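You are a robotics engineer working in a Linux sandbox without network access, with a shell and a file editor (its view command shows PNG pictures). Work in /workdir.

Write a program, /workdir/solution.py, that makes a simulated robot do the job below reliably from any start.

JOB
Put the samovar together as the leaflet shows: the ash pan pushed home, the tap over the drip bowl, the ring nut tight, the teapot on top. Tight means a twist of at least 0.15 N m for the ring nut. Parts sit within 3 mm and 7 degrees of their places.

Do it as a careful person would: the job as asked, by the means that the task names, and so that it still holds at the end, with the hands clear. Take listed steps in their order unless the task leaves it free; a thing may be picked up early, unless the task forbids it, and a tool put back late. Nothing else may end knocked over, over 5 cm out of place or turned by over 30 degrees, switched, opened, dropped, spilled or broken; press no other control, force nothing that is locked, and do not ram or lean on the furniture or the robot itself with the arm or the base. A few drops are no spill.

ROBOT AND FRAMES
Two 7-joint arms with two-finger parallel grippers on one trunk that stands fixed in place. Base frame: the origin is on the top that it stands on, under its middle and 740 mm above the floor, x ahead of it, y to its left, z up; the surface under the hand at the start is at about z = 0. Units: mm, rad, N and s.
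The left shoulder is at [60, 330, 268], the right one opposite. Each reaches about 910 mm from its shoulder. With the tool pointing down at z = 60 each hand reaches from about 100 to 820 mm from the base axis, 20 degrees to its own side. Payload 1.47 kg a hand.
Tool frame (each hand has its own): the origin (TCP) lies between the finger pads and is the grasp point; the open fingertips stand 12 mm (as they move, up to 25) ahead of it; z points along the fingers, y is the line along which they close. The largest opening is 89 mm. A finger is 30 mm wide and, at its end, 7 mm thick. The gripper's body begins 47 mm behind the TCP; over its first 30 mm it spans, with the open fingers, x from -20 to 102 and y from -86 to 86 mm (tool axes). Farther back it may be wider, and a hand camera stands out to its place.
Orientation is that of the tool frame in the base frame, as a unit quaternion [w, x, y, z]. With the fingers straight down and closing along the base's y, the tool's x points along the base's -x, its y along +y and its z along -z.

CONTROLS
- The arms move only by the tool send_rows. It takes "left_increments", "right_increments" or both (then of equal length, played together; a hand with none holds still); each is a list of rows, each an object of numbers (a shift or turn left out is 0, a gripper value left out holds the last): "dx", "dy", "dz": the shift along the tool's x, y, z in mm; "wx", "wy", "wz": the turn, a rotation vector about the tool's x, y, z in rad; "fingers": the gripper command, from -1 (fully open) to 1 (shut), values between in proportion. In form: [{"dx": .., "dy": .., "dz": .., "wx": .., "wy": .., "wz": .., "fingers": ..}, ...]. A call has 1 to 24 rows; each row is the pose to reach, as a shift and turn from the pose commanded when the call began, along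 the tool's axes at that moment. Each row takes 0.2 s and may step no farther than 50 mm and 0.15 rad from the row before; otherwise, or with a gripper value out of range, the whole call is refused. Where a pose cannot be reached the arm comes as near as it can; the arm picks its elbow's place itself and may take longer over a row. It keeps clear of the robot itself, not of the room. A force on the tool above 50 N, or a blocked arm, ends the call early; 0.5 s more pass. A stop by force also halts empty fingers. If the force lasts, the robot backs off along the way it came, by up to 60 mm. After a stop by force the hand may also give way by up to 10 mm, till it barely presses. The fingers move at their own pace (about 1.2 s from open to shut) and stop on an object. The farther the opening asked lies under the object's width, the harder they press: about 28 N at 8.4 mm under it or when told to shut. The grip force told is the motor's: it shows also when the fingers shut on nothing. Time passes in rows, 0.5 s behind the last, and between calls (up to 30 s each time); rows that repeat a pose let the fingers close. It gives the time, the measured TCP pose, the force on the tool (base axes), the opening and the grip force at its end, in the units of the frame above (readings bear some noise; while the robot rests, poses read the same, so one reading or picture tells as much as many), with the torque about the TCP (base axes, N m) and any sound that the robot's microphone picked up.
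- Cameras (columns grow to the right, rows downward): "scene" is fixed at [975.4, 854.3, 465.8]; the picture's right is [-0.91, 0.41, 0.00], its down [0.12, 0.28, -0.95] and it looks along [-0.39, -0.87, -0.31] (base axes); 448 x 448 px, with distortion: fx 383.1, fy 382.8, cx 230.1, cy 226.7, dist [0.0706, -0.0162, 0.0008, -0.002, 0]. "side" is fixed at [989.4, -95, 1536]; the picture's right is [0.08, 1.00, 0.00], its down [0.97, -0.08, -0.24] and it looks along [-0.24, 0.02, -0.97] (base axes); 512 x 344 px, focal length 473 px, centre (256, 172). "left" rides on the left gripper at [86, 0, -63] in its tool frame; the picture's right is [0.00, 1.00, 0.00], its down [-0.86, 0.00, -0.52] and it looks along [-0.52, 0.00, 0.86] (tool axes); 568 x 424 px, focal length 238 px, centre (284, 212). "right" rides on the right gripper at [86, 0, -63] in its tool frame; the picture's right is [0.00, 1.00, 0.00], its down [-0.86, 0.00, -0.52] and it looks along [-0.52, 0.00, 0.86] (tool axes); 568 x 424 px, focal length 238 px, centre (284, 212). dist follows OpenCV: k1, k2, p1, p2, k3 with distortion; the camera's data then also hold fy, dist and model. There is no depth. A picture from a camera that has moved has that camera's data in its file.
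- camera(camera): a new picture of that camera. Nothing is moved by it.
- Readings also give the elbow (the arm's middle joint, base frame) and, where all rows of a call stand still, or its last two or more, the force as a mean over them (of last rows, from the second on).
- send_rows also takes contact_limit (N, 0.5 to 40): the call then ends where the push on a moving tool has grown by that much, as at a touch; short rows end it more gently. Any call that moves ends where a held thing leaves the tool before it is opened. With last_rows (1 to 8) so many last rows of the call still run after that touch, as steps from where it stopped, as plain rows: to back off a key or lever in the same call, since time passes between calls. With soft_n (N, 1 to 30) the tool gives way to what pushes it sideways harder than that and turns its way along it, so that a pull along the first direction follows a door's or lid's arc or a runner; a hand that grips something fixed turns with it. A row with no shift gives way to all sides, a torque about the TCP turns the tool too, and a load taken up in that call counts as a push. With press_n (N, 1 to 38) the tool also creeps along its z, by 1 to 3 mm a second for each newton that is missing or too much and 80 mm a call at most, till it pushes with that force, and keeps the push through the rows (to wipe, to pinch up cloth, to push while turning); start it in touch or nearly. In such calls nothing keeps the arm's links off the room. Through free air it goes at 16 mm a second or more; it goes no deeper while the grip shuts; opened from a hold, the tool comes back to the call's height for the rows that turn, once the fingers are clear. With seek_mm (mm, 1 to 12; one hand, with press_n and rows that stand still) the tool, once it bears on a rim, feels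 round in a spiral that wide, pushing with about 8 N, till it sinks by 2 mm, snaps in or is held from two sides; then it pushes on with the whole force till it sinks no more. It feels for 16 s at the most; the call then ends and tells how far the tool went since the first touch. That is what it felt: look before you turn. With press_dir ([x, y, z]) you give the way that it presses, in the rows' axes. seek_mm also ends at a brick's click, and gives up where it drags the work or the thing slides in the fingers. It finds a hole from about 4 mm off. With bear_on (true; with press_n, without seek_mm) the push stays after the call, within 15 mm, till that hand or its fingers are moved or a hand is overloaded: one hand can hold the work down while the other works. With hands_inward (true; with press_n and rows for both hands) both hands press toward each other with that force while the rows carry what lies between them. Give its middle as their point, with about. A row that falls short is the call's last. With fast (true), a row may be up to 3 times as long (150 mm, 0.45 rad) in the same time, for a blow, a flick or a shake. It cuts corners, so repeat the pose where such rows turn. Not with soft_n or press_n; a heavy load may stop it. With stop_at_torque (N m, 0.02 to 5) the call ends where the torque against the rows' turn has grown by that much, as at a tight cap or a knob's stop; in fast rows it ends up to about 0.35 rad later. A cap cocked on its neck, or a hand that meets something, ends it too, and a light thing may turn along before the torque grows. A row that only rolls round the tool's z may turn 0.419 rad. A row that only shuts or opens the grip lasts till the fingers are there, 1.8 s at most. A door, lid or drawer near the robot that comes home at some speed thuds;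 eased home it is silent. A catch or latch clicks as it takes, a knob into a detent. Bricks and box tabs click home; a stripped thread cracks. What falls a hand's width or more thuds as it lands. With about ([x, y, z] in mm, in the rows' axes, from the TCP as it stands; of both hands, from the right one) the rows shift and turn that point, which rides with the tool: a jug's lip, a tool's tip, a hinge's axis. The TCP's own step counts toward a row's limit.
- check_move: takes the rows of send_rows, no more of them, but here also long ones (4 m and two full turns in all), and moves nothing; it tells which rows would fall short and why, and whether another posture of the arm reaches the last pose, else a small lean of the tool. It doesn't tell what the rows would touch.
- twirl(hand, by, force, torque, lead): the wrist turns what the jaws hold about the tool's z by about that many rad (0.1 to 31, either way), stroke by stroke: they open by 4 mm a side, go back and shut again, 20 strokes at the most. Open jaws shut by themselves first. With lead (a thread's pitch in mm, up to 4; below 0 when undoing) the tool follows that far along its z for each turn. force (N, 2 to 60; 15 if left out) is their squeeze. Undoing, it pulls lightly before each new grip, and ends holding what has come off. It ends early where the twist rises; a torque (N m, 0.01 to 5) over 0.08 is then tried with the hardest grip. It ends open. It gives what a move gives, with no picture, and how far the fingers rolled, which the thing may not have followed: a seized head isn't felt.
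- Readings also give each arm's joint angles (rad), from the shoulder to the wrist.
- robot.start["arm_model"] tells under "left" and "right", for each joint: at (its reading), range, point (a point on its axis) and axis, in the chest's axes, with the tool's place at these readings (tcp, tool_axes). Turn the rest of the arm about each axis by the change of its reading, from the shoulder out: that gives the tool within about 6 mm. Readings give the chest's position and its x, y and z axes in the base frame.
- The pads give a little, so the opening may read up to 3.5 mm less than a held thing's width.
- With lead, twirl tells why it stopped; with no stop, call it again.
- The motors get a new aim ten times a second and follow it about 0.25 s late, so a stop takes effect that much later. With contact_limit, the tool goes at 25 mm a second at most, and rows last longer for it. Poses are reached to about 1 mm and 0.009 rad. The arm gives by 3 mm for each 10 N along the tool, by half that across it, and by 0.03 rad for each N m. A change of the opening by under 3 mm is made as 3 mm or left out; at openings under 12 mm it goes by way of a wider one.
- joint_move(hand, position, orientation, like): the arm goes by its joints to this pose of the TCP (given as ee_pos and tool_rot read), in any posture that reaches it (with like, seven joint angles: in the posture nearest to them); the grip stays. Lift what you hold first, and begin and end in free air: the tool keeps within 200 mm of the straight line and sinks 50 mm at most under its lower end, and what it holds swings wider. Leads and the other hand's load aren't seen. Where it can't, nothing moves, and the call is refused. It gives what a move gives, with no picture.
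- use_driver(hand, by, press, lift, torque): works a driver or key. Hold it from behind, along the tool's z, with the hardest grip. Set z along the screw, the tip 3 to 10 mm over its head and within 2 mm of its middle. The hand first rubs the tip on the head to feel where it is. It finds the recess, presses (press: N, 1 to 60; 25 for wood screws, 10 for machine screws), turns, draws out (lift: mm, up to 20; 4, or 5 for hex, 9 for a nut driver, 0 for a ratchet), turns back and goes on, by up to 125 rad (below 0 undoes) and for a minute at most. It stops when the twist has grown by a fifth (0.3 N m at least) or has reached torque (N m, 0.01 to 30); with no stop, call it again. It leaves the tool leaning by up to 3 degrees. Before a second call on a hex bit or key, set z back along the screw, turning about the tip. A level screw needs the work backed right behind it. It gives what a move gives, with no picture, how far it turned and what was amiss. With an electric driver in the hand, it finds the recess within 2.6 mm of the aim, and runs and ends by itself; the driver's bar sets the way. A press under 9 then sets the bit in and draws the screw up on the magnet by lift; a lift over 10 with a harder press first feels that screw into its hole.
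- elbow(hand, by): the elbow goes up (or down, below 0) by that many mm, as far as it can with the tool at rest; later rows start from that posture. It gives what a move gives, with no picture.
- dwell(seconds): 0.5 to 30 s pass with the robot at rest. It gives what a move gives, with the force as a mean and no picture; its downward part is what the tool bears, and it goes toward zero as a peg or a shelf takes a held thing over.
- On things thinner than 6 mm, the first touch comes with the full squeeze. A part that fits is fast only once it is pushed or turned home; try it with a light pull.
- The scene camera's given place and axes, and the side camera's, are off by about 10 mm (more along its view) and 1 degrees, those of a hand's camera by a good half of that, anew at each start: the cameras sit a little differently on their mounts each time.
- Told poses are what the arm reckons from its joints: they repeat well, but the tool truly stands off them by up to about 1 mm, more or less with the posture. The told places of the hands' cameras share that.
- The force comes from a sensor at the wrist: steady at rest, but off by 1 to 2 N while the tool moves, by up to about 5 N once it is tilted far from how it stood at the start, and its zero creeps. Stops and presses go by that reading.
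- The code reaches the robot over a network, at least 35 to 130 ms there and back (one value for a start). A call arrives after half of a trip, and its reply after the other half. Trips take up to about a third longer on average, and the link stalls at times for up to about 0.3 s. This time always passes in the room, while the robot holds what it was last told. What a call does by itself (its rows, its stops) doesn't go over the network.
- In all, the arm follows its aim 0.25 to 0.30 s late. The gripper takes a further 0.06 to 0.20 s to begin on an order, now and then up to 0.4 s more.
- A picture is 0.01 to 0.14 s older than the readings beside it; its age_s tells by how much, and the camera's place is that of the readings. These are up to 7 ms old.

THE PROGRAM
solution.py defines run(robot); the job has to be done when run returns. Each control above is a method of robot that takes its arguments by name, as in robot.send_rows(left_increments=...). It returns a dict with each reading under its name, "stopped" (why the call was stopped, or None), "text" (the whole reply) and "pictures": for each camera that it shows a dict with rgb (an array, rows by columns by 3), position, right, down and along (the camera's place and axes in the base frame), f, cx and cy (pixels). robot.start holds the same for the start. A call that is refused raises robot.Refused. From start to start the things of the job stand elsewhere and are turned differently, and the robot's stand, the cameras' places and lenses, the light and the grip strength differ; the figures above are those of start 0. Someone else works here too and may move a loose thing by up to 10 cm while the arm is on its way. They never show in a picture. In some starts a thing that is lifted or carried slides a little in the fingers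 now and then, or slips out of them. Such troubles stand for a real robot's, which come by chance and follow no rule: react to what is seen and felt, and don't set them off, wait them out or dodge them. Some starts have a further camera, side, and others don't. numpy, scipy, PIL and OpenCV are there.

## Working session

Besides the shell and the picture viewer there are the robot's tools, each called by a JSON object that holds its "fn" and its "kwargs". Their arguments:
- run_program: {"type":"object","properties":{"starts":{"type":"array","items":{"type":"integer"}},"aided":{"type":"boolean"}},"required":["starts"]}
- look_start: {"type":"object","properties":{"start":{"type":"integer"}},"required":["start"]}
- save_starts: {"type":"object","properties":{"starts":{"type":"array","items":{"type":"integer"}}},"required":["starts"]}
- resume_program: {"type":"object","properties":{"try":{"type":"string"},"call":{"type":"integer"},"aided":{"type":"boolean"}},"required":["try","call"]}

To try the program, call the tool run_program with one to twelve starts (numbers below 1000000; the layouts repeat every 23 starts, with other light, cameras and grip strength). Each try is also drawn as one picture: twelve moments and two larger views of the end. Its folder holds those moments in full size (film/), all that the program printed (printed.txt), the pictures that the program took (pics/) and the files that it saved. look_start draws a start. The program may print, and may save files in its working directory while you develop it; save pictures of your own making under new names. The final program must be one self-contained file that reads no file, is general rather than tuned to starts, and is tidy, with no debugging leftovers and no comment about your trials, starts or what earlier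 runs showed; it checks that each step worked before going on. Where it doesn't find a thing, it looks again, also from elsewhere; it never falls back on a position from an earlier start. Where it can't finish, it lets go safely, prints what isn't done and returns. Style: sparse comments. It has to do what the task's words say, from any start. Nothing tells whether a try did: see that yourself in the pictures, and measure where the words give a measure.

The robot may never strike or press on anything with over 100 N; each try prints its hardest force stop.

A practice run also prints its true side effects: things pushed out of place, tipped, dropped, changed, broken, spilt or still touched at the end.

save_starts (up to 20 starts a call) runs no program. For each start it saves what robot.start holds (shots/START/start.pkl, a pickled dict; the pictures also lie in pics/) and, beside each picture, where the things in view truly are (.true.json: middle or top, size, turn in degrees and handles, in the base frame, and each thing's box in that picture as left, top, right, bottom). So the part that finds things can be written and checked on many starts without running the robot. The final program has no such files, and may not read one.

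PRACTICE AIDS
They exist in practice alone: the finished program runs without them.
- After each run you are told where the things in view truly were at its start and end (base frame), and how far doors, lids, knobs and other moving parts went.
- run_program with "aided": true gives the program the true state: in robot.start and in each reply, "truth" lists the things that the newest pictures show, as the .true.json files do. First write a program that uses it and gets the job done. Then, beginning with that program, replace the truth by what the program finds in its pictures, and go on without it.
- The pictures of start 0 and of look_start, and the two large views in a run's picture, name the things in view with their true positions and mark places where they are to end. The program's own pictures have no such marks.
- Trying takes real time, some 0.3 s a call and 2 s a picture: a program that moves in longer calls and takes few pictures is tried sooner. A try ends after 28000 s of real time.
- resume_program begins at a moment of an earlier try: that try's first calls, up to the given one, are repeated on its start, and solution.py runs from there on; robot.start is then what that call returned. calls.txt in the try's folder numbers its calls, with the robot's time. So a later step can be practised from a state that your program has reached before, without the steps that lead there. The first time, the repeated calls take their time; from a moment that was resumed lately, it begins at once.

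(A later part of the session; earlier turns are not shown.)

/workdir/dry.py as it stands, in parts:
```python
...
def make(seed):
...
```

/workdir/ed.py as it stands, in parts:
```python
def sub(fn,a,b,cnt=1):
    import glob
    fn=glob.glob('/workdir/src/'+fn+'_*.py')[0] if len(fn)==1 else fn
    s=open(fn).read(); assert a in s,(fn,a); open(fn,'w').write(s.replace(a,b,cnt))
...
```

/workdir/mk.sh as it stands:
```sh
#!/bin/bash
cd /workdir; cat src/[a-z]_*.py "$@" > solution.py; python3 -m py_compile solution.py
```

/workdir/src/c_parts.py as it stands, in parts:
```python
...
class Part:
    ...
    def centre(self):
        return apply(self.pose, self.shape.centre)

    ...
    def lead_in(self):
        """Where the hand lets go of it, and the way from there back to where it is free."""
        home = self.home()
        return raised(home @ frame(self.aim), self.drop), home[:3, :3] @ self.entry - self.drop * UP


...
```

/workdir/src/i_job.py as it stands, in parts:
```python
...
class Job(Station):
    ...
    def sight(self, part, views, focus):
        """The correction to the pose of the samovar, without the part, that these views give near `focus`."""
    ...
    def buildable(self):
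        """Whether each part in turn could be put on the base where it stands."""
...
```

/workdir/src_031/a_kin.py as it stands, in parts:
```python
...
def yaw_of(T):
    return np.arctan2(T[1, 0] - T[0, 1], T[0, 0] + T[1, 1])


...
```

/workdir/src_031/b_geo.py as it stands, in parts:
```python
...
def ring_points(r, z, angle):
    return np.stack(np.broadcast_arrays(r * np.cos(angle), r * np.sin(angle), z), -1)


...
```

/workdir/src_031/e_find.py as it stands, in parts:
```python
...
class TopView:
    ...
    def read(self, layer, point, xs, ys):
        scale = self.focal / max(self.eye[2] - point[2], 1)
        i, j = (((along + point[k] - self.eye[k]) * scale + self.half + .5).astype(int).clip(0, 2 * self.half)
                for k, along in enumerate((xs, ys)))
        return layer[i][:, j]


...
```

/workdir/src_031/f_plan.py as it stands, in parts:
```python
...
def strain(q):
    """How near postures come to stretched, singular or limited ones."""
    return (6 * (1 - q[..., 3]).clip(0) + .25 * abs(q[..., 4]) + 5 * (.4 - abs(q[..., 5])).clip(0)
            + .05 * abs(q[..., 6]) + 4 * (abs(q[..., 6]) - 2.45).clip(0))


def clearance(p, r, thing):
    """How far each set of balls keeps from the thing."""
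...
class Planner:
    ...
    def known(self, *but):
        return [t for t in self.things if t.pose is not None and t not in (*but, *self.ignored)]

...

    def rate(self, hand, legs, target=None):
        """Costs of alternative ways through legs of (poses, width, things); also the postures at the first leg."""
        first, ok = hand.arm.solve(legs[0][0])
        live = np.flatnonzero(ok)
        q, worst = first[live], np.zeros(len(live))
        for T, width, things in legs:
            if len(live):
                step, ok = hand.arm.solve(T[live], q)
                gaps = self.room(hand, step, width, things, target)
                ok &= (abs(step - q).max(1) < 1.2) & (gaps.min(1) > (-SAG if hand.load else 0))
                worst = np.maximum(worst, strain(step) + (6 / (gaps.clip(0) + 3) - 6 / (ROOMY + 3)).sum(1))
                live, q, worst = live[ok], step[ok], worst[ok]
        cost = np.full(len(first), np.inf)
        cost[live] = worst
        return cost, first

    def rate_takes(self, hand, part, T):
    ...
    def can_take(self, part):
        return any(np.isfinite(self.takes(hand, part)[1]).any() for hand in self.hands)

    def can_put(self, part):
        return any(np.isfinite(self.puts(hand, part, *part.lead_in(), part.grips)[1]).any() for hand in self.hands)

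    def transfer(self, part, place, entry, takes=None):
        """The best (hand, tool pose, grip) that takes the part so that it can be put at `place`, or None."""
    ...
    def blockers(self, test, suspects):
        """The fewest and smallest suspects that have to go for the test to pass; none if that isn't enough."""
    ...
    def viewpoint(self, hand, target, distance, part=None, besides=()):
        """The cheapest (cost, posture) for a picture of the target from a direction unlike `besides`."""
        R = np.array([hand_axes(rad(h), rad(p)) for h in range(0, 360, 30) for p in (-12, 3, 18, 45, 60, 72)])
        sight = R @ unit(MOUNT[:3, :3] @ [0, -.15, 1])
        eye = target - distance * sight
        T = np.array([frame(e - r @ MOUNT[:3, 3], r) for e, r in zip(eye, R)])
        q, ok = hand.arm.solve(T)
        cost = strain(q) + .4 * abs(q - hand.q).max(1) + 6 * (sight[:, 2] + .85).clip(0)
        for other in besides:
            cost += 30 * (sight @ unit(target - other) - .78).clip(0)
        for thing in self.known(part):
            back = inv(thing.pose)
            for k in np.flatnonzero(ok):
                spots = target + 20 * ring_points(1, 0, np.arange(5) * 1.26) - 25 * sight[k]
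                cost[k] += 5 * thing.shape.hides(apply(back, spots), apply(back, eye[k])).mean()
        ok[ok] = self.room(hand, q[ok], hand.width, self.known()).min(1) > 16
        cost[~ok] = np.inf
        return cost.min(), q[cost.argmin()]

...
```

```bash
cd /workdir; cat src/g_hand.py src/h_job.py
```

```text
# ---------------------------------------------------------------- hands

# edges of one open finger in the tool frame: from, to, samples, dark side
FINGER_EDGES = [((-13.3, -44.35, 3.9), (-13.3, -44.35, -23.2), 14, 1),
                ((3.1, -44.35, 9.85), (-12.8, -44.35, 9.85), 8, 1),
                ((16.23, -48.8, 9.68), (16.23, -47.2, 9.68), 3, 1),
                ((17.22, -50.89, 8.75), (17.22, -51.1, -4.9), 5, -1),
                ((9.63, -57.62, -9.65), (9.52, -57.81, -26.05), 9, -1),
                ((9.61, -63.87, -35.18), (10.31, -73.06, -45.17), 10, -1)]


def best_fit(fits):
    return max(fits, key=lambda found: found[1], default=(None, 0))


def dark_edges(grey, u, n, reach):
    """Where the picture rises from dark most steeply across the pixels u, and whether it does so clearly."""
    offset, i = np.arange(-reach - 1, reach + 1.1, .5), np.arange(len(u))
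    profile = sample(grey, u[:, None] + offset[:, None] * n[:, None])
    rise = profile[:, 2:] - profile[:, :-2]
    k = (rise * np.exp(-(profile[:, :-2] - 90).clip(0) / 30))[:, 1:-1].argmax(1) + 1
    k = (k + (rise[i, k + 1] > rise[i, k])).clip(1, rise.shape[1] - 2)
    a, b, c = rise[i, k - 1], rise[i, k], rise[i, k + 1]
    peak = offset[k + 1] + .25 * ((c - a) / np.maximum(2 * b - a - c, 1e-3)).clip(-2, 2)
    return u + n * peak[:, None], (b > 8) & (b >= a) & (b >= c) & (u[:, 1] < len(grey) - 4)


def camera_mount(pictures):
    """The hand camera's true pose on the gripper, from pictures of the open fingers."""
    edges = [(np.add(a, t * np.subtract(b, a)) * [1, m, 1], np.subtract(b, a) * [1, m, 1] / 100, dark * m)
             for a, b, count, dark in FINGER_EDGES for m in (1, -1) for t in spread(count, 1)]
    p, tangent, dark = map(np.array, zip(*edges))
    focal, middle = pictures[0]['f'], np.array([pictures[0]['cx'], pictures[0]['cy']]) - .5
    greys = [blur(picture['rgb'].astype(np.float32).mean(2), .6) for picture in pictures]
    shade = blur(np.median(greys, 0), 1.5)

    def mount(x):
        return MOUNT @ frame(x[:3], turn(x[3:6] / 100))

    def project(x, points):
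        c = apply(inv(mount(x)), points)
        return c[:, :2] / c[:, 2:] * focal + middle

    def outward(x):
        u = project(x, p)
        return u, across(u, project(x, p + tangent)) * dark[:, None]

    def stands_out(x):
        u, n = outward(x)
        inner, outer = sample(shade, u - 4 * n), sample(shade, u + 4 * n)
        return np.mean((outer - inner) / (outer + inner + 10) * (outer > 0))

    def refined(x):
        for reach in (10, 6, 4, 2.5, 2):
            u, n = outward(x)
            found, sure = map(np.array, zip(*(dark_edges(grey, u, n, reach) for grey in greys)))
            k = np.nonzero(sure)[1]
            result = least_squares(lambda x: np.r_[((project(x, p)[k] - found[sure]) * n[k]).sum(1) + x[6],
                                                   x * [.05, .05, .03, .5, .5, .5, 3]],
                                   x, loss='soft_l1' if reach > 3 else 'cauchy', f_scale=reach / 8)
            x = result.x
        return mount(x), (abs(result.fun) < .6).sum()

    sideways = np.linspace(-16, 16, 21)
    guesses = [np.r_[shift, 0, 0, 0, 0] for shift in product(sideways, sideways, np.linspace(-32, 32, 33))]
    return best_fit(map(refined, sorted(guesses, key=stands_out)[-8:]))[0]


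def tool_pose(picture):
    u, _, v = np.linalg.svd(np.transpose([picture['right'], picture['down'], picture['along']]))
    return frame(picture['position'], u @ v) @ inv(MOUNT)


class Hand:
    """One arm with its gripper and camera. `load` is the part it holds, `held` that part's pose in the tool."""

    def __init__(self, robot, name):
        self.robot, self.name = robot, name
        chest = frame(robot.start['chest position'], np.transpose(robot.start['chest axes']))
        self.arm = Arm(robot.start['arm_model'][name], chest)
        self.mount, self.offsets = MOUNT, []
        self.load, self.held, self.hold, self.bumped = None, None, 0, False
        spot = self.arm.shoulder + [250, np.copysign(130, self.arm.shoulder[1]), 250]
        self.rest, self.blocked = self.arm.solve(frame(spot, hand_axes(0, 0)))[0][0], []
        self.read(robot.start)
        self.aim = self.pose[:3, :3]

    def read(self, reply):
        w, x, y, z = reply[self.name + '_tool_rot']
        self.pose = frame(reply[self.name + '_ee_pos'], Rotation.from_quat([x, y, z, w]).as_matrix())
        self.q = np.array(reply[self.name + '_joint angles'])
        self.width = min(max(reply[self.name + '_width'], 0), WIDEST)
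        return reply

    def rows(self, rows, **options):
        return self.read(self.robot.send_rows(**{self.name + '_increments': rows}, **options))

    def move(self, T, pace=20, **options):
        """Go straight to the pose; tells whether it got there unstopped."""
        shift = self.aim.T @ (T[:3, 3] - self.pose[:3, 3])
        twist = self.aim.T @ turn_of(T[:3, :3] @ self.pose[:3, :3].T)
        count = int(min(max(norm(shift) / pace, norm(twist) / .08), 22)) + 1
        keys = 'dx', 'dy', 'dz', 'wx', 'wy', 'wz'
        rows = [dict(zip(keys, (np.r_[shift, twist] * (k + 1) / count).tolist())) for k in range(count)]
        stopped = self.rows(rows + rows[-1:], **options)['stopped']
        self.aim = self.aim @ turn(twist)
        if stopped or norm(turn_of(self.aim.T @ self.pose[:3, :3])) > .03:
            self.aim = self.pose[:3, :3]
        return not stopped

    def bring(self, T, pace, **options):
        """Move the load straight to the pose; tells whether it got there unstopped."""
        arrived = self.move(T @ inv(self.held), pace, **options)
        self.bumped |= not arrived
        self.check_grip()
        return arrived

    def load_pose(self):
        return self.pose @ self.held

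    def slides(self, T):
        """Poses that the load may have taken from T by swinging or sliding between the pads."""
        p, tip = apply(inv(self.pose) @ T, self.load.shape.skin), fingertip(self.width)
        off = norm(p - np.c_[p[:, 0].clip(-14, 14), np.sign(p[:, 1]) * self.width / 2, p[:, 2].clip(tip - 30, tip)],
                   axis=1)
        pinch = apply(self.pose, p[off < off.min() + 2].mean(0) * [1, 0, 1])
        droop = np.cross(UP, apply(T, self.load.shape.centre) - pinch)
        swings = [0 * UP] + [angle * unit(droop) for angle in (.15, .3, .48) if norm(droop) > 20]
        moves = list(product(swings, (0, 6, 13)))[1:]
        if self.load.shape.radius > 100:
            moves += [(angle * self.pose[:3, 1] + sag * unit(droop), 3)
                      for angle, sag in product((-.45, -.3, -.15, .15, .3, .45), (0, .1))]
        elif self.bumped:
            moves += [(angle * self.pose[:3, 1], 0) for angle in (-.65, -.42, -.2, .2, .42, .65)]
            moves += [(angle * T[:3, 2], 0) for angle in (-.2, .2) if self.load.turns < ROUND]
        return [frame(pinch - sunk * UP, turn(swing)) @ frame(-pinch) @ T for swing, sunk in moves]

    def from_rest(self):
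        return norm((self.pose - self.arm.pose(self.rest)[0])[:3, 3])

    def jump(self, q):
        """Go to the posture by a straight move of the joints; tells whether it got there unstopped."""
        T = self.arm.pose(q)[0]
        x, y, z, w = Rotation.from_matrix(T[:3, :3]).as_quat().tolist()
        try:
            reply = self.read(self.robot.joint_move(hand=self.name, position=T[:3, 3].tolist(),
                                                    orientation=[w, x, y, z], like=q.tolist()))
        except self.robot.Refused:
            steps = np.linspace(self.q, q, int(4 * abs(q - self.q).max()) + 3)[1:]
            return all(self.move(step, 35) for step in self.arm.pose(steps))
        self.aim = self.pose[:3, :3] if reply['stopped'] else T[:3, :3]
        return not reply['stopped']

    def grip(self, width):
        self.rows([{'fingers': float(np.clip(1 - 2 * width / WIDEST, -1, 1))}] * 2)

    def twirl(self, torque):
        """Screw on what is between the fingers; tells whether it came to a stop."""
        reply = self.read(self.robot.twirl(hand=self.name, by=12, force=20, torque=torque, lead=3))
        self.aim = self.pose[:3, :3]
        return 'twist' in (reply['stopped'] or '')

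    def resists(self, width, torque):
        """Whether what is between the fingers withstands that twist."""
        self.grip(width - 10)
        reply = self.rows([{'wz': .02 * k} for k in range(1, 13)], stop_at_torque=torque)
        self.grip(width + 8)
        self.aim = self.pose[:3, :3]
        return 'torque' in (reply['stopped'] or '')

    def check_grip(self):
        if self.load and self.width < self.hold - 3:
            raise self.let_go().missed('slipped out')

    def let_go(self):
        part, self.load = self.load, None
        part.pose = self.load_pose()
        self.grip(part.width + 10)
        self.back_off()
        return part

    def back_off(self):
        self.move(backed(self.pose, 25), 8)
        self.move(backed(self.pose, BACK - 25))

    def picture(self):
        picture = self.robot.camera(camera=self.name)['pictures'][self.name]
        self.offsets.append(apply(inv(tool_pose(picture)), self.pose[:3, 3]))
        self.pose = self.pose_in(picture)
        return picture

    def pose_in(self, picture):
        """The tool's pose by the picture's data, less their steady offset from the arm's readings."""
        return tool_pose(picture) @ frame(np.median(self.offsets, 0))

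    def view(self, picture):
        pose = self.pose_in(picture)
        return View(picture, pose @ self.mount, [apply(pose, c) for c in gripper_corners(self.width)])

    def calibrate(self, pictures):
        """Find the camera's mount by the fingers, then turn it about them till the pictures agree with each other."""
        self.mount = by_fingers = camera_mount(pictures)
        poses = np.array([self.pose_in(picture) for picture in pictures])
        numbers, rays = like_spots([self.view(picture) for picture in pictures])

        def mount(x):
            return frame(R=turn(x / 100)) @ by_fingers

        def misses(x, k):
            return np.r_[240 * crossings(poses @ mount(x), numbers[:, k], rays[:, k])[1] / reach[k], x]

        x = np.zeros(3)
        for slack in (4, 2, 1):
            _, miss, reach, cross = crossings(poses @ mount(x), numbers, rays)
            x = least_squares(misses, x, args=[cross & (abs(miss) < slack * reach / 80)], loss='cauchy',
                              f_scale=slack / 2).x
        self.mount = mount(x)

    def look(self):
        return self.view(self.picture())


# ---------------------------------------------------------------- the table

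FREE = 10, 10, 10, .3, .3, .3
LEVEL = 5, 5, .7, .003, .003, .1
SLIDING = 20, 20, .5, .002, .002, .1
WIDE, FINE = (5, 3, 2, 1.3, .8), (1.3, .8)
GOOD, SURE, FOUND = .3, .42, .45
TABLE = 100, 870, -770, 770
# camera place (y toward the hand's own side), heading and pitch
OVERVIEW = [((330, 300, 570), 0, 14), ((440, 130, 470), 180, 25), ((440, 420, 500), -150, 35),
            ((600, 490, 420), -70, 25), ((700, 320, 400), 0, 14), ((700, 90, 400), 0, 14), ((540, 260, 420), 0, 27)]


def around(p, x, y):
    return p[0] - x, p[0] + x, p[1] - y, p[1] + y


def unspun(T, like):
    """The pose turned about its own axis to agree with `like`."""
    return T @ upright((0, 0, 0), -yaw_of(inv(like) @ T))


class Station:
    """The robot and what it knows of the table: moving about and finding things."""

    def __init__(self, robot):
        self.robot = robot
        self.hands = [Hand(robot, name) for name in HANDS]
        self.base, self.parts = make_parts()
        self.tank, self.nut = (part for part in self.parts if part.name in ('samovar tank', 'ring nut'))
        self.board, self.leaflet, self.stand = make_fixtures()
        self.unseen = Part('unseen', Shape(200, air=[box(170, 850, -700, 700, 0, 275)]), margin=0)
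        self.unseen.pose, self.doubts, self.borrowed = np.eye(4), set(), None
        self.plan = Planner(self.hands, [self.unseen, self.board, self.leaflet, self.stand, self.base] + self.parts)

    def assembly(self):
        return [self.base] + [part for part in self.parts if part.placed]

    def loose(self):
        return [part for part in self.parts if not part.placed]

    # moving

    def go(self, hand, q):
        path = self.plan.route(hand, q)
        if path is None:
            raise Setback('no clear way for the arm')
        for stop in path:
            start = hand.q
            arrived = hand.jump(stop)
            hand.check_grip()
            if not arrived:
                hand.blocked.append(hand.arm.balls(hand.q)[0])
                hand.jump(start)
                raise Setback('the arm was stopped on its way')

    def approach(self, hand, T):
        """Bring the hand to where a straight move leads to the pose."""
        q, ok = hand.arm.solve(backed(T, BACK), hand.arm.solve(T)[0])
        if not ok[0]:
            raise Setback('out of reach')
        self.go(self.use(hand), q[0])

    def park(self, hand):
        if hand.from_rest() > 20:
            self.go(hand, hand.rest)

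    def use(self, hand):
        self.park(self.hands[hand is self.hands[0]])
        return hand

    def hand_at_work(self):
        return max(self.hands, key=Hand.from_rest)

    def hand_near(self, p):
        return self.use(min(self.hands, key=lambda hand: norm(hand.arm.shoulder - p)))

    @contextmanager
    def as_if_parked(self):
        actual = [(hand.q, hand.pose) for hand in self.hands]
        for hand in self.hands:
            hand.q, hand.pose = hand.rest, hand.arm.pose(hand.rest)[0]
        try:
            yield
        finally:
            for hand, state in zip(self.hands, actual):
                hand.q, hand.pose = state

    # seeing

    def overview(self, hand):
        """Pictures of the hand's half of the table from high up."""
        side, pictures = np.sign(hand.arm.shoulder[1]), [hand.picture()]
        for (x, y, z), heading, pitch in OVERVIEW:
            R = hand_axes(side * rad(heading), rad(pitch))
            q, ok = hand.arm.solve([frame([x, side * y, z + lift] - R @ MOUNT[:3, 3], R) for lift in (0, 70, 140)])
            ok &= self.plan.room(self.use(hand), q, hand.width, self.plan.known()).min(1) > 5
            if ok.any():
                self.go(hand, q[ok.argmax()])
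                pictures.append(hand.picture())
        return pictures

    def views_at(self, hand, target, distance, count, part=None, besides=()):
        views, eyes = [], [view.eye for view in besides]
        while len(views) < count and len(eyes) < len(besides) + count + 2:
            for more in (0, 60, 130):
                cost, q = self.plan.viewpoint(hand, target, distance + more, part, eyes)
                if cost < 8:
                    break
            if not np.isfinite(cost):
                break
            eyes.append(apply(hand.arm.pose(q)[0], MOUNT[:3, 3]))
            with suppress(Setback):
                self.go(hand, q)
                views.append(hand.look())
        return views

    def views_of(self, part, hand, besides=()):
        return self.views_at(hand, apply(part.pose, part.sight), 130 + 1.3 * part.shape.radius, 2, part, besides)

    def refit(self, part, views, give=FREE, start=None, **options):
        start = part.pose if start is None else start
        M, match = fit([(part.shape, start)], views, bodies(self.plan.known(part, self.board)), give, **options)
        T = M @ start
        return unspun(T, start) if part.turns == ROUND else T, match

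    def settle(self, part, views, start):
        """The best fit of a loose part near that pose, stood level where it nearly is."""
        fits = (self.refit(part, views, start=T) for T in [start] + variants(part, start, self.board))
        T, match = max(fits, key=lambda fitted: fitted[1] - (part.lowest(fitted[0]) < -10))
        floor = 12 * (T[2, 3] > 6)
        if tilt_of(T) < .07 and abs(T[2, 3] - floor) < 5.5:
            T, match = self.refit(part, views, LEVEL, upright([*T[:2, 3], floor], yaw_of(T)), blurs=FINE)
            T = upright([*T[:2, 3], floor], yaw_of(T))
        elif tilt_of(T) > FALLEN and part.shape.radius < 100:
            foot = min(apply(inv(self.board.pose) @ T, part.shape.skin), key=lambda p: p[2])
            T = raised(T, np.clip(12 * within(foot, self.board.shape.bounds, 0) - foot[2], -4, 4))
        return T, match

    # finding

    def find_board(self, views, tops):
        board, ways = self.board, [upright((0, 0, 0), rad(yaw)) for yaw in np.arange(-9, 10, 1.5)]
        T, match = best_fit(self.refit(board, views, SLIDING, T, blurs=WIDE[:-1])
                            for _, T in islice(scan(board.shape, ways, tops, (400, 750, -350, 350)), 4))
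        if match < .2:
            raise Setback('the board was not found')
        board.pose = upright(T[:3, 3] * [1, 1, 0], yaw_of(T))
        self.stand.pose = board.pose @ frame(self.stand.at)

    def find_leaflet(self, views):
        leaflet = self.leaflet
        for sheet in islice(sloping_sheets(matched_points(views)), 3):
            T, match = best_fit(self.refit(leaflet, views, (8, 8, 5, .03, .03, .03), T, blurs=WIDE[:-1])
                                for T in leaflet_poses(leaflet.shape, *sheet))
            if match > .35 or len(sheet[0]) > 80:
                leaflet.pose, leaflet.lost = T, False
                break

    def rated(self, part, views, tops, area, fallen=False):
        """(rating, pose) at the likeliest places that no other thing takes up."""
        others, peaks, rough, found = self.plan.known(part, self.board, self.stand), [], [], []
        for ways in stances(part, fallen):
            peaks += islice((peak for peak in islice(scan(part.shape, ways, tops, area), 25)
                             if not any(overlaps(part, peak[1], other) for other in others)), 8)
        for _, T in sorted(peaks, key=lambda peak: -peak[0])[:30]:
            if near := nearest_views(views, apply(T, part.shape.centre), 4):
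                rough.append((*self.refit(part, near, start=T, blurs=WIDE[1 - fallen:3]), near))
        for T, _, near in sorted(rough, key=lambda fitted: -fitted[1])[:5]:
            T, match = self.settle(part, near, T)
            steady = tilt_of(T) < .6 or any(abs(tilt_of(T) - tilt_of(R)) < .2 for R in rests(part))
            if -4 < part.lowest(T) < 20:
                found.append((match + .3 * colour_match(part.shape, T, near) - .15 * (not steady), T))
        return found

    def find(self, parts, views, tops, area, enough=.6):
        """Give the parts the poses that fit best, the big ones first and no two in one place."""
        for part in parts:
            part.pose = None
        big = sorted((part for part in parts if part.shape.radius > 60), key=lambda part: -part.shape.radius)
        ratings = {}
        for group in [[part] for part in big] + [[part for part in parts if part not in big]]:
            for part, (rating, T) in zip(group, shared_out(group, [self.rated(p, views, tops, area) for p in group])):
                part.pose, ratings[part] = T if rating > FOUND else None, rating
        for part in parts:
            if ratings[part] < enough and part is not self.base:
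                for rating, T in self.rated(part, views, tops, area, fallen=True):
                    if rating > max(ratings[part], FOUND) + .05:
                        part.pose, ratings[part] = T, rating
            part.lost = part.pose is None

    def survey(self):
        """Look over the whole table and find all that is loose; the first time also how the cameras sit."""
        views, first = [], self.board.pose is None
        for hand in self.hands:
            hand.grip(WIDEST)
            self.park(hand)
        for hand in self.hands:
            pictures = self.overview(hand)
            if first:
                hand.calibrate(pictures)
            views += [hand.view(picture) for picture in pictures]
        self.interpret(views, first)

    def interpret(self, views, first):
        tops, self.unseen.pose = [TopView(view) for view in views], None
        try:
            if first:
                self.find_board(views, tops)
            if first or self.leaflet.lost:
                self.find_leaflet(views)
            missing = [self.base] * (first or self.base.lost) + self.loose()
            self.find(missing, views, tops, around(self.board.pose[:3, 3], 260, 560) if first else TABLE)
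        finally:
            self.unseen.pose = np.eye(4) if self.base.pose is None else None

    def search(self, part):
        """Look for a lost part near where it was."""
        if part.pose is not None:
            p = part.centre() * [1, 1, 0] + 30 * UP
            views = self.views_at(self.hand_near(p), p, 260 + part.shape.radius, 3, part)
            self.find([part], views, [TopView(view) for view in views], around(p, 150, 150), enough=.8)

    def inspect(self, part, hand):
        views = self.views_of(part, hand)
        T, match = self.settle(part, views, part.pose)
        if match < SURE:
            raise part.missed('is not where it was')
        part.pose = T
        return views
```

```bash
cd /workdir; sed -n 1,330p src/i_job.py
```

```text
# ---------------------------------------------------------------- the job

HELD = 1.2, 1.2, .4, .05, .05, .05
SLID = 2.5, 2.5, 2.5, .08, .08, .08
STANDING = 3, 3, .3, .002, .002, .01
SEATED = 3, 3, .4, .004, .004, .1
LEVEL_NUDGES = [(x, 0) for x in (0, 1.7, -1.7, 3.2, -3.2, .8, -.8)]
NUDGES = [(0, 0), (1.8, 0), (-1.2, 1.5), (-1, -1.7), (0, 0), (1.2, 2.5), (-3, 0), (1.5, -2.5)]
TRIES = 5
TIGHT = .2


def apart(A, B):
    return norm(A[:3, 3] - B[:3, 3]), norm(turn_of(A[:3, :3] @ B[:3, :3].T))


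def levelled(M, p):
    """The level motion that takes the point p across the table as M does."""
    spin = upright((0, 0, 0), yaw_of(M))
    return shifted(spin, (apply(M, p) - apply(spin, p)) * [1, 1, 0])


class Job(Station):
    """Taking, putting and checking the parts."""

    # taking

    def choose(self, part, place, entry):
        with self.as_if_parked():
            choice = self.plan.transfer(part, place, entry)
        if choice is None:
            raise Setback(f'no grip for the {part.name}')
        return choice

    def take(self, part, place, entry):
        """Grasp the part with a grip that suits the place; returns the hand."""
        views = self.inspect(part, self.use(self.choose(part, place, entry)[0]))
        hand, T, grip = self.choose(part, place, entry)
        self.approach(hand, T)
        hand.grip(part.opening)
        view = hand.look()
        pose, match = self.settle(part, views + [view], part.pose)
        fresh = self.refit(part, [view], (1, 1, 1, .02, .02, .02), pose, blurs=FINE)[1]
        pose = unspun(pose, part.pose) if part.spins == ROUND else pose
        planned, T = T, pose @ inv(part.pose) @ T
        if min(match, fresh) < GOOD or np.any(np.greater(apart(T, planned), (4, .15))):
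            raise Setback(f'the {part.name} has moved')
        part.pose = pose
        self.grasp(part, hand, T, grip)
        return hand

    def fetch(self, part, place, entry):
        hand = self.take(part, place, entry)
        for height, pace in (15, 5), (45, 12):
            hand.move(raised(hand.pose, height), pace)
            hand.check_grip()
        self.check_load(hand, hand.look())
        return hand

    def grasp(self, part, hand, T, grip):
        part.tried.append(T[:3, :3])
        if not (hand.move(backed(T, 35), contact_limit=8) and hand.move(T, 5, contact_limit=6)):
            hand.move(backed(T, BACK))
            raise Setback(f'the fingers met something at the {part.name}')
        hand.grip(min(part.widths) - part.squeeze)
        misfit = abs(hand.width + 1.5 - np.array(part.widths))
        grip = upright((0, 0, 0), misfit.argmin() * np.pi / 2) @ grip
        if misfit.min() > 3.5:
            hand.grip(part.opening)
            hand.move(backed(T, BACK))
            raise Setback(f'the grip missed the {part.name}')
        hand.load, hand.hold, hand.held, hand.bumped = part, hand.width, inv(hand.pose) @ T @ inv(grip), False
        hand.held[1, 3] -= (hand.held @ grip)[1, 3]

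    def check_load(self, hand, view):
        """Update how the load sits in the fingers."""
        hand.check_grip()
        part = hand.load
        expected = len(view.outline(part.shape, hand.load_pose())[0]) + 1

        def fitted(start, give=SLID):
            T, match = self.refit(part, [view], give, start, blurs=WIDE)
            return T, match * min(1.15 * len(view.outline(part.shape, T)[0]) / expected, 1)

        T, match = fitted(hand.load_pose(), HELD)
        for _ in range(2):
            slid = best_fit(map(fitted, hand.slides(T)))
            if slid[1] <= 1.135 * match:
                break
            T, match = slid
        if match < .25:
            raise Setback(f'the {part.name} has shifted in the fingers')
        hand.held, part.pose, view.load = inv(hand.pose) @ T, T, [(part.shape, T)]

    # putting

    def carry(self, hand, place, entry):
        """Bring the load over the start of its way in; returns the pose it is to get."""
        twins, cost = self.plan.puts(hand, hand.load, place, entry, inv(hand.held)[None])
        T = twins @ inv(hand.held)
        q, _ = hand.arm.solve(shifted(T, standoff(entry, HOVER)), hand.arm.solve(T)[0])
        cost = cost[:, 0] + .3 * abs(q - hand.q).max(1)
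        if not np.isfinite(cost.min()):
            raise Setback(f'the {hand.load.name} cannot be put with this grip')
        self.go(hand, q[cost.argmin()])
        return twins[cost.argmin()]

    def sight(self, part, views, focus):
        """The correction to the pose of the samovar, without the part, that these views give near `focus`."""
        group = [other for other in self.assembly() if other is not part]
        others = [other for other in self.plan.known(self.board, *group) if other is not part or part.placed]
        M, match = fit(bodies(group), views, bodies(others), STANDING, focus=focus)
        if match < .15 and part.shape.radius < 75:
            raise self.base.missed('is not where it was')
        return M if match > GOOD else np.eye(4)

    def sight_in(self, hand, goal, entry, views):
        """The goal as the hand's camera sees it, with one more picture."""
        views.append(hand.look())
        self.check_load(hand, views[-1])
        focus = goal[:3, 3] + entry
        return levelled(self.sight(hand.load, views[-2:], focus), focus) @ goal

    def advance(self, hand, goal, way):
        """Move the load by feel toward the goal, slowly at first; returns how far short it stays."""
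        part, level = hand.load, way[2] == 0
        beyond = 0 if part.drop else 3
        for reach, pace, limit in zip((12, np.inf), (1.4, 10), part.push):
            left = hand.load_pose()[:3, 3] - goal[:3, 3]
            step = min(left @ way + beyond, reach) * way + level * (reach > 12) * (left[2] - 1) * UP
            if not hand.bring(shifted(hand.load_pose(), -step), pace, contact_limit=limit, soft_n=1.5):
                break
            if left @ way + beyond <= reach:
                break
        return (hand.load_pose()[:3, 3] - goal[:3, 3]) @ way

    def feed(self, hand, goal, seen, entry, start, views):
        """Put the load in from `start` on its way to the goal; where it sticks, try again beside that."""
        part, way = hand.load, unit(entry)
        for nudge in NUDGES if way[2] else LEVEL_NUDGES:
            hand.bring(shifted(seen, standoff(start, 3) + goal[:3, :2] @ nudge), 4, contact_limit=5)
            short = self.advance(hand, seen, way)
            if short < part.short:
                hand.let_go()
                return
            start = min(short + 3, norm(entry)) * way
            hand.bring(shifted(hand.load_pose(), (norm(start) + 5 - short) * way), 4, contact_limit=8)
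            seen = self.sight_in(hand, goal, entry, views)
        if hand.bring(shifted(hand.load_pose(), entry - start), 10, contact_limit=10):
            hand.bring(shifted(seen, standoff(entry, HOVER)), 8, contact_limit=8)
            raise Setback(f'the {part.name} will not go in')
        hand.let_go()

    @contextmanager
    def placing(self, hand):
        """What leaves the fingers on its way in counts as placed until a look says otherwise."""
        part, part.placed = hand.load, False
        try:
            yield
        except Setback:
            if hand.load:
                raise
        part.count_placed()

    def insert(self, hand):
        place, entry = hand.load.lead_in()
        seen = goal = self.carry(hand, place, entry)
        views = []
        with self.placing(hand):
            for gap in (HOVER, 8):
                hand.bring(shifted(seen, standoff(entry, gap)), 8, contact_limit=8)
                seen = self.sight_in(hand, goal, entry, views)
            self.feed(hand, goal, seen, entry, entry, views)

    def set_down(self, hand, spot):
        goal = self.carry(hand, raised(spot, 8), 0 * UP)
        with suppress(Setback):
            self.check_load(hand, hand.look())
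        if hand.load and hand.bring(goal, 8, contact_limit=6):
            hand.bring(raised(goal, -13), 3, contact_limit=5)
        if hand.load:
            hand.let_go()

    def put_away(self, hand):
        """Get rid of the load: on a free spot if there is one, else on what lies below."""
        part, grip = hand.load, inv(hand.held)[None]
        spots = (T for T in islice(self.plan.free_spots(part, self.board, self.base.pose[:3, 3]), 80)
                 if np.isfinite(self.plan.puts(hand, part, raised(T, 8), 0 * UP, grip)[1]).any())
        for spot in islice(spots, 3):
            with suppress(Setback):
                self.set_down(hand, spot)
            if not hand.load:
                return
        hand.move(raised(hand.pose, -part.lowest(hand.load_pose())), 10, contact_limit=5)
        hand.let_go().lost = True

    # checking

    def shift_samovar(self, M):
        for part in self.assembly():
            part.pose = M @ part.pose

    def own_edges(self, part, views):
        """How clearly those edges of a placed part show that the parts below it don't account for."""
        below, found = bodies(other for other in self.assembly() if other is not part), [0]
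        for view in views:
            p, tangent, _ = view.outline(part.shape, part.pose, below)
            behind = [view.outline(*body, below[:k] + below[k + 1:])[0] for k, body in enumerate(below)]
            own = cdist(view.project(p), view.project(np.concatenate(behind))).min(1, initial=np.inf) > 3.5
            found += list(view.edges(p[own], tangent[own], 1.3)[2]) if own.any() else []
        return np.mean(found)

    def measure(self, part, views):
        """Add to the views of a placed part; tells whether it sits as it should."""
        views += self.views_of(part, self.hand_at_work(), views)
        focus = part.centre()
        M = self.sight(part, views, focus)
        self.shift_samovar(M)
        home, entry = part.seated(), part.home()[:3, :3] @ part.entry
        part.pose, match = self.refit(part, views, SEATED, home)
        starts = [home]
        if match < SURE:
            starts += [shifted(home, s * unit(entry)) for s in np.arange(12, norm(entry) + 9, 12)]
            starts += [shifted(home, entry) @ frame(R=turn(ring_points(.4, 0, a))) for a in np.arange(5) * 1.26]
        T, loose_match = best_fit(self.refit(part, views, FREE, start) for start in starts)
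        if loose_match > match + .08 and T[2, 3] > home[2, 3] - 3.5:
            part.pose, match = T, loose_match
        present = match > GOOD and self.own_edges(part, views) > part.plain
        self.shift_samovar(levelled(M, focus) @ inv(M))
        if not present:
            raise part.missed('is not in its place')
        distance, angle = apart(part.pose, part.nearest_home())
        return distance < part.leeway and angle < rad(3.5 if part.fin else 4.5)

    def sits_well(self, part):
        views = []
        return self.measure(part, views) or self.measure(part, views)

    def adjust(self, part):
        """Take a part that sits badly and put it right."""
        part.suit_grips()
        hand, T, grip = self.choose(part, part.pose, 0 * UP)
        self.approach(hand, T)
        hand.grip(part.opening)
        goal, entry = raised(part.nearest_home(), part.drop), part.lead_in()[1]
        depth = max((part.pose[:3, 3] - goal[:3, 3]) @ unit(entry), 0)
        self.grasp(part, hand, T, grip)
        with self.placing(hand):
            hand.bring(raised(hand.load_pose(), 2), 2, contact_limit=12)
            self.feed(hand, goal, goal, entry, depth * unit(entry), [])

    def confirm(self, part):
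        self.doubts.discard(part.name)
        for _ in range(2):
            if self.sits_well(part):
                return
            distance, angle = apart(part.pose, part.nearest_home())
            if part.fin and distance < part.leeway and tilt_of(part.pose) < .08:
                self.square_up(part)
            elif norm(part.entry) < 60 and angle > .3:
                part.placed = False
                raise Setback(f'the {part.name} sits askew')
            else:
                (self.tighten if part is self.nut else self.adjust)(part)
        if not self.sits_well(part):
            if apart(part.pose, part.nearest_home())[0] > 5:
                raise Setback(f'the {part.name} will not sit in its place')
            self.doubts.add(part.name)

    def easiest(self, T, width, target):
        """The (hand, tool pose) that gets most easily to one of the poses with that opening, or None."""
        legs = [(backed(T, d), width, self.plan.known()) for d in APPROACH]
        with self.as_if_parked():
            cost = np.array([self.plan.rate(hand, legs, target)[0] for hand in self.hands])
        return (self.hands[cost.min(1).argmin()], T[cost.min(0).argmin()]) if np.isfinite(cost.min()) else None

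    def square_up(self, part):
        """Turn a part that pivots freely to its place by closing the fingers on its fin."""
        poses, width, opening = part.fin
        choice = self.easiest(part.home() @ poses, opening, part)
        if choice:
            hand, T = choice
            self.approach(hand, T)
            hand.grip(opening)
            M = self.sight(part, [hand.look()], T[:3, 3])
            if hand.move(levelled(M, T[:3, 3]) @ T, 8, contact_limit=5):
                hand.grip(width - 3)
                hand.grip(opening)
            hand.back_off()

    def nut_grip(self):
        nut = self.nut
        return self.easiest(nut.home() @ pinches((0, 0, 11), 12, nut.width, range(0, 360, 30), [0]), nut.opening, nut)

    def tighten(self, nut):
        choice = self.nut_grip()
        if choice is None:
            raise Setback('the ring nut is out of reach')
        hand, T = choice
        self.approach(hand, T)
        hand.grip(nut.width + 12)
        try:
            view = hand.look()
            nut.pose = raised(nut.home(), 6)
            M = self.sight(nut, [view], nut.centre())
            hand.move(M @ T, 8, contact_limit=6)
            hand.grip(nut.width - 4)
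            if abs(hand.width - nut.width + 1) > 2.5:
                raise nut.missed('is not on the chimney')
            if not any(hand.twirl(TIGHT + .05) and hand.resists(nut.width, TIGHT) for _ in range(6)):
                raise Setback('the ring nut will not get tight')
        finally:
            hand.grip(nut.width + 12)
            hand.back_off()
        nut.pose = nut.home()

    # making way

    def buildable(self):
        """Whether each part in turn could be put on the base where it stands."""
        poses, passed = [part.pose for part in self.parts], True
        for part in self.parts:
            part.pose = None
            part.suit_grips()
        for part in self.parts:
            passed = passed and self.plan.can_put(part) and (part is not self.nut or self.nut_grip())
            part.pose, part.placed = part.home(), True
        for part, pose in zip(self.parts, poses):
```

```bash
cd /workdir; sed -n 330,530p src/i_job.py
```

```text
        for part, pose in zip(self.parts, poses):
            part.pose, part.placed = pose, False
            part.suit_grips()
        return passed

    def handy(self, part):
        """Whether a part that is to be moved by its foot could then be taken the usual way."""
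        part.suit_grips()
        passed = self.plan.can_take(part)
        part.suit_grips(footed=True)
        return passed

    def hindrances(self, part):
        """Things whose moving would help the part to its place, each with the test that its new spot has to pass."""
        plan, loose = self.plan, [p for p in self.loose() if p is not part and p.pose is not None]
        bare, direct = len(self.assembly()) == 1, lambda: plan.transfer(part, *part.lead_in())
        if bare and not self.buildable():
            stuck = self.base
            yield stuck, lambda: plan.can_put(part) and self.buildable()
            yield stuck, self.buildable
        elif direct():
            return
        else:
            stuck = part
            if tilt_of(part.pose) > FALLEN and part.turns == ROUND and (part.footed or not plan.can_take(part)):
                part.suit_grips(footed=True)
                yield part, partial(self.handy, part)
                part.suit_grips()
            yield part, (lambda: True) if part.footed else direct
            for test in direct, lambda: plan.can_put(part) and plan.can_take(part):
                blockers = plan.blockers(test, loose)
                for stuck in blockers[::-1]:
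                    yield stuck, partial(plan.without, [p for p in blockers if p is not stuck], test)
            if bare:
                yield self.base, lambda: direct() and self.buildable()
        for other in sorted(loose, key=stuck.distance):
            if 0 < stuck.distance(other) < 220:
                yield other, lambda: min(other.distance(stuck), other.distance(self.base)) > 220
        raise Setback(f'the {part.name} is out of reach')

    def spot_for(self, part, wanted):
        """A free spot that the part can be brought to and where the test `wanted` passes, or None."""
        takes, pose = [self.plan.takes(hand, part) for hand in self.hands], part.pose
        for spot in islice(self.plan.free_spots(part, self.board, self.base.pose[:3, 3]), 80):
            if self.plan.transfer(part, spot, 0 * UP, takes):
                part.pose = spot
                suits, part.pose = wanted(), pose
                if suits:
                    return spot
        return None

    def set_aside(self, part, spot):
        if part.bulky:
            hand = self.take(part, spot, 0 * UP)
            if part.lift:
                hand.bring(raised(part.pose, part.lift), 8, contact_limit=25)
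                hand.bring(raised(spot, part.lift), 8, contact_limit=15)
            hand.bring(spot, 4, contact_limit=4 if part.lift else 25)
            hand.let_go()
        else:
            hand = self.fetch(part, spot, 0 * UP)
            self.set_down(hand, spot)
        part.tried = []
        self.inspect(part, hand)
        part.suit_grips()

    def make_way(self, part):
        """Move what keeps the part from going straight to its place."""
        for _ in range(6):
            try:
                with self.as_if_parked():
                    moves = ((thing, self.spot_for(thing, wanted)) for thing, wanted in self.hindrances(part))
                    move = next((move for move in moves if move[1] is not None), None)
            except Setback:
                self.inspect(part, self.hand_near(part.centre()))
                raise
            if move is None:
                return
            self.set_aside(*move)

    def move_leaflet(self, goal, shifts, lift):
        """Carry the fallen leaflet to the first free place that lies one of the shifts beside the goal."""
        leaflet, leaflet.lift = self.leaflet, lift
        self.empty_hands()
        if leaflet.lost:
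            self.survey()
        stance = tent(leaflet, np.arctan2(-goal[0, 1], goal[1, 1]))
        spots = (shifted(stance, apply(goal, leaflet.shape.centre) * [1, 1, 0] + shift) for shift in shifts)
        with self.as_if_parked():
            spot = next((T for T in spots if self.plan.transfer(leaflet, T, 0 * UP)), None)
        if spot is None:
            raise Setback('the leaflet cannot be moved')
        if norm((leaflet.centre() - apply(spot, leaflet.shape.centre))[:2]) > 20:
            self.set_aside(leaflet, spot)

    def uncover(self):
        """If the leaflet has fallen over the board and what is on it, lay it beside the board."""
        leaflet, T = self.leaflet, self.leaflet.pose
        if T is not None and tilt_of(T) > FALLEN and overlaps(leaflet, T, self.board):
            self.borrowed = T
            beside = frame([self.board.pose[0, 3] - 315, leaflet.centre()[1], 0]) @ tent(leaflet, np.pi * (T[1, 1] < 0))
            self.persist(self.move_leaflet, beside, [(0, y, 0) for y in (0, -50, 50, -100, 100)], 150)
            self.survey()

    def put_back(self):
        if self.borrowed is not None:
            away = unit((apply(self.borrowed, self.leaflet.shape.centre) - self.base.pose[:3, 3]) * [1, 1, 0])
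            self.persist(self.move_leaflet, self.borrowed, [d * away for d in (12, 20, 30, 40)], 50)
            self.borrowed = None

    # the steps

    def locate(self, part, due=False):
        """Find a lost part: near where it was, on the samovar if it is due there, or anywhere."""
        self.search(part)
        if part.lost and due:
            part.pose = part.home()
            part.count_placed()
            with suppress(Setback):
                self.measure(part, [])
        if part.lost:
            part.pose = None
            self.survey()
        if part.lost:
            raise Setback(f'the {part.name} was not found')

    def empty_hands(self):
        for hand in self.hands:
            if hand.load:
                self.put_away(hand)

    def recover(self, wanted):
        """Find what has been lost."""
        self.empty_hands()
        if self.base.lost:
            placed = self.assembly()[1:]
            for part in placed:
                part.pose = None
            self.locate(self.base)
            for part in placed:
                part.pose = part.home()
        for part in self.loose():
            if part.lost and (part is wanted or part.pose is not None):
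                self.locate(part, part is wanted)

    def mount(self, part):
        self.recover(part)
        for other in self.loose():
            other.suit_grips()
        if not part.placed:
            self.make_way(part)
            self.insert(self.fetch(part, *part.lead_in()))
        if part is self.nut:
            self.tighten(part)
        self.confirm(part)
        if part is self.tank and abs(yaw_of(inv(part.home()) @ part.pose)) > .015:
            self.square_up(part)
            self.confirm(part)
        for hand in self.hands:
            hand.blocked.clear()

    def persist(self, step, *args):
        """Repeat the step after a setback, till the same one has come too often; halfway, look over the table anew."""
        met = []
        while True:
            try:
                if met and met.count(met[-1]) == 3 and self.base.pose is not None:
                    self.empty_hands()
                    self.survey()
                return step(*args)
            except Setback as setback:
                met.append(str(setback))
                if met.count(met[-1]) == TRIES:
                    raise

    def finish(self):
        self.empty_hands()
        for hand in self.hands:
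            with suppress(Setback):
                self.park(hand)


def run(robot):
    job = Job(robot)
    # what lies open is looked at once more at the end, as the later steps shake it
    steps = job.parts + [part for part in job.parts if part.exposed]
    try:
        job.persist(job.survey)
        job.uncover()
        while steps:
            job.persist(job.mount, steps[0])
            steps.pop(0)
        job.put_back()
    except (Setback, robot.Refused) as trouble:
        left = [part.name for part in job.parts if part in steps[:1] or not part.placed]
        left += ['putting the leaflet back'] * (job.borrowed is not None)
        print(f'Stopped: {trouble}. Not done: {", ".join(left)}.')
    job.finish()
    for name in job.doubts:
        print(f'In doubt: the {name} sits a little off its place.')
```

```bash
cd /workdir; cat ed.py; cp -r src src_032; python3 - <<'EOF'
from ed import *
sub('f', '''    def rate(self, hand, legs, target=None):
''', '''    def crowding(self, hand, q):
        """The cost of postures that turn the shoulder's side housing toward something."""
        p = hand.arm.shoulder + ring_points(80, 0, hand.arm.sense * q[:, 0] + np.pi / 2)
        return sum(.3 * (5 - clearance(p[:, None], 55, thing)).clip(0) for thing in self.known())

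    def rate(self, hand, legs, target=None):
''')
sub('f', '''        cost[live] = worst
        return cost, first
''', '''        cost[live] = worst + self.crowding(hand, q)
        return cost, first
''')
sub('f', '''        cost = strain(q) + .4 * abs(q - hand.q).max(1) + 6 * (sight[:, 2] + .85).clip(0)
''', '''        cost = strain(q) + self.crowding(hand, q) + .4 * abs(q - hand.q).max(1) + 6 * (sight[:, 2] + .85).clip(0)
''')
EOF
grep -n "def ring_points" -A6 src/b_geo.py; grep -n "def within" -A6 src/b_geo.py; grep -n "def make_fixtures" -A25 src/c_parts.py; cat t4.py | head -30
```

```text
def sub(fn,a,b,cnt=1):
    import glob
    fn=glob.glob('/workdir/src/'+fn+'_*.py')[0] if len(fn)==1 else fn
    s=open(fn).read(); assert a in s,(fn,a); open(fn,'w').write(s.replace(a,b,cnt))
def swap(fn,start,end,new):
    import glob
    fn=glob.glob('/workdir/src/'+fn+'_*.py')[0]
    s=open(fn).read(); i=s.index(start); j=s.index(end,i+1) if end else len(s); open(fn,'w').write(s[:i]+new+s[j:])
39:def ring_points(r, z, angle):
40-    return np.stack(np.broadcast_arrays(r * np.cos(angle), r * np.sin(angle), z), -1)
41-
42-
43-class Lathe(Solid):
44-    """The polygon (radius, height) turned about z."""
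45-
35:def within(p, bounds, reach):
36-    return np.maximum(bounds[0] - p, p - bounds[1]).max(-1) < reach
37-
38-
39-def ring_points(r, z, angle):
40-    return np.stack(np.broadcast_arrays(r * np.cos(angle), r * np.sin(angle), z), -1)
41-
269:def make_fixtures():
270-    board = Part('board', Shape(25, wood=[box(-165, 165, -430, 430, 0, 12)]), turns=2, margin=0)
271-    stand = Part('key stand', Shape(wood=[tube(5.5, 12, 0, 16)]), at=(108, -222, 12))
272-    return board, make_leaflet(), stand
exec(open('/workdir/vw.py').read())
def station(v):
    st=Job.__new__(Job)
    st.base,st.parts=make_parts(); st.board,st.leaflet,st.stand=make_fixtures(); st.hands=[]
    things=[st.board,st.leaflet,st.stand,st.base]+st.parts
    for t in things: t.pose=v.d['poses'].get(t.name)
    st.plan=Planner([],things); st.by={t.name:t for t in things}
    return st
def show(tag,p,T,m,v):
    t=v.d['truth'].get(TN[p.name][0]); e=(np.degrees(yaw_of(T))+90-t['yaw']+180/p.turns)%(360/p.turns)-180/p.turns
    print(tag,p.name,'m=%.2f'%m,apply(T,TN[p.name][1])-t['centre'],'tilt %.0f/%s'%(np.degrees(tilt_of(T)),t['tilt']),'yaw %.1f'%e)
if __name__=='__main__':
  for run,name,sets in (('030_start8017','tank lid',[(75,76,77),(78,79),(81,82),(84,85),(87,88),(90,91)]),('030_start8029','drip bowl',[(79,80),(89,90),(98,99),(100,101)])):
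    for ids in sets:
        vs=[lv(run,i) for i in ids]; st=station(vs[0]); p=st.by[name]
        t0=time.time(); T,m=st.settle(p,vs,p.pose); show(f'{ids} {time.time()-t0:.1f}s',p,T,m,vs[-1])
        Tt=tpose(name,vs[-1].d['truth'][TN[name][0]],st.board.pose); T,m=st.refit(p,vs,start=Tt); show('   from truth',p,T,m,vs[-1])
```

```bash
cd /workdir; export OMP_NUM_THREADS=1 OPENBLAS_NUM_THREADS=1; (timeout 500 python3 dry.py 'range(0,14)' > o1.txt 2>&1 &) ; timeout 500 python3 dry.py 'range(14,28)' > o2.txt 2>&1; sleep 5; cat o1.txt o2.txt
```

```text
0 FAIL [601. -75.] 0 M:bowl M:ring M:infuser <ash pan: the ash pan is out of reach> <ash pan: the ash pan is out of reach> <ash pan: the ash pan is out of reach> 47
1 ok [551. -75.] 0 M:teapot 85
2 ok [ 601. -125.] 0  55
3 ok [ 727. -114.] -176 M:base 49
4 ok [551. 175.] 0 M:teapot 77
5 ok [551. -25.] 0  48
6 ok [551. -75.] 0  52
7 ok [585. -90.] 66 M:pan 54
14 ok [501. -25.] 0  48
15 ok [636. -98.] 166 M:tank 87
16 ok [551. -75.] 0  51
17 ok [443. -16.] 27  50
18 ok [ 601. -125.] 0  55
19 ok [ 551. -125.] 0 M:pan 55
20 ok [ 601. -125.] 0 M:pan 58
21 ok [551. -25.] 0  54
```

```bash
cd /workdir; export OMP_NUM_THREADS=1 OPENBLAS_NUM_THREADS=1; sed 's#src/#src_032/#' dry.py > dry_old.py; (timeout 300 python3 dry_old.py '[0,1,2]' > o1.txt 2>&1 &); cat > t6.py <<'EOF'
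import sys
exec(open('/workdir/dry.py').read().split("if __name__")[0])
job=make(0)
for p in job.plan.things:
    if p.pose is not None: print(p.name,p.centre(),round(np.degrees(yaw_of(p.pose))))
pan=job.parts[0]
print(job.buildable(), job.plan.can_put(pan), job.plan.can_take(pan))
loose=[p for p in job.loose() if p is not pan]
print([p.name for p in job.plan.blockers(lambda: job.plan.transfer(pan,*pan.lead_in()),loose)])
print([p.name for p in job.plan.blockers(lambda: job.plan.can_take(pan),loose)])
print([p.name for p in job.plan.blockers(lambda: job.plan.can_put(pan),loose)])
EOF
timeout 300 python3 t6.py; sleep 120; cat o1.txt
```

```text
board [630. -75.   6.] 0
leaflet [ 297. -336.  132.] -10
key stand [ 738. -297.   20.] 0
samovar base [644. -75. 140.] 0
ash pan [786. -40.  29.] -154
drip bowl [740.  65.  28.] 0
sealing ring [ 740. -210.   16.] 0
samovar tank [ 563. -290.   71.] 0
tap key [ 491. -161.   38.] 172
tank lid [605. 263.  27.] 119
ring nut [ 760. -495.   21.] 9
crown [ 615. -531.   20.] 76
teapot [557. 110.  45.] -121
infuser [771. 178.  35.] 84
teapot lid [728. 267.  34.] 104
True False False
[]
[]
['teapot']
0 FAIL [601. -75.] 0 M:bowl M:ring M:infuser <ash pan: the ash pan is out of reach> <ash pan: the ash pan is out of reach> <ash pan: the ash pan is out of reach> 45
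1 ok [551. -75.] 0 M:teapot 79
```

```bash
cd /workdir; ./mk.sh; wc -l solution.py; awk 'length>120' solution.py; grep -nE "open\(|pickle|truth|print\(|imwrite|\.save|import " solution.py; grep -n "#" solution.py | grep -v -- "-----"; python3 -m pyflakes solution.py 2>&1 | head; cp -r src src_033; md5sum solution.py
```

```text
2223 solution.py
7:from contextlib import contextmanager, suppress
8:from functools import partial
9:from itertools import combinations, islice, product
11:import cv2
12:import numpy as np
13:from scipy.optimize import least_squares, linear_sum_assignment
14:from scipy.sparse.csgraph import dijkstra
15:from scipy.spatial import ConvexHull
16:from scipy.spatial.distance import cdist
17:from scipy.spatial.transform import Rotation
2220:        print(f'Stopped: {trouble}. Not done: {", ".join(left)}.')
2223:        print(f'In doubt: the {name} sits a little off its place.')
96:# link, place on the upstretched arm (x, z from the shoulder), radius
462:        # a loop handle wants the whole pad, and the camera a view of the pot
633:# usual tones and their scatter
1245:# edges of one open finger in the tool frame: from, to, samples, dark side
1473:# camera place (y toward the hand's own side), heading and pitch
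1506:    # moving
1553:    # seeing
1604:    # finding
1722:    # taking
1791:    # putting
1893:    # checking
2013:    # making way
2134:    # the steps
2208:    # what lies open is looked at once more at the end, as the later steps shake it
python3.13: No module named pyflakes
c7a2f7b9ddd860944f75f1dc62fb9004  solution.py
```

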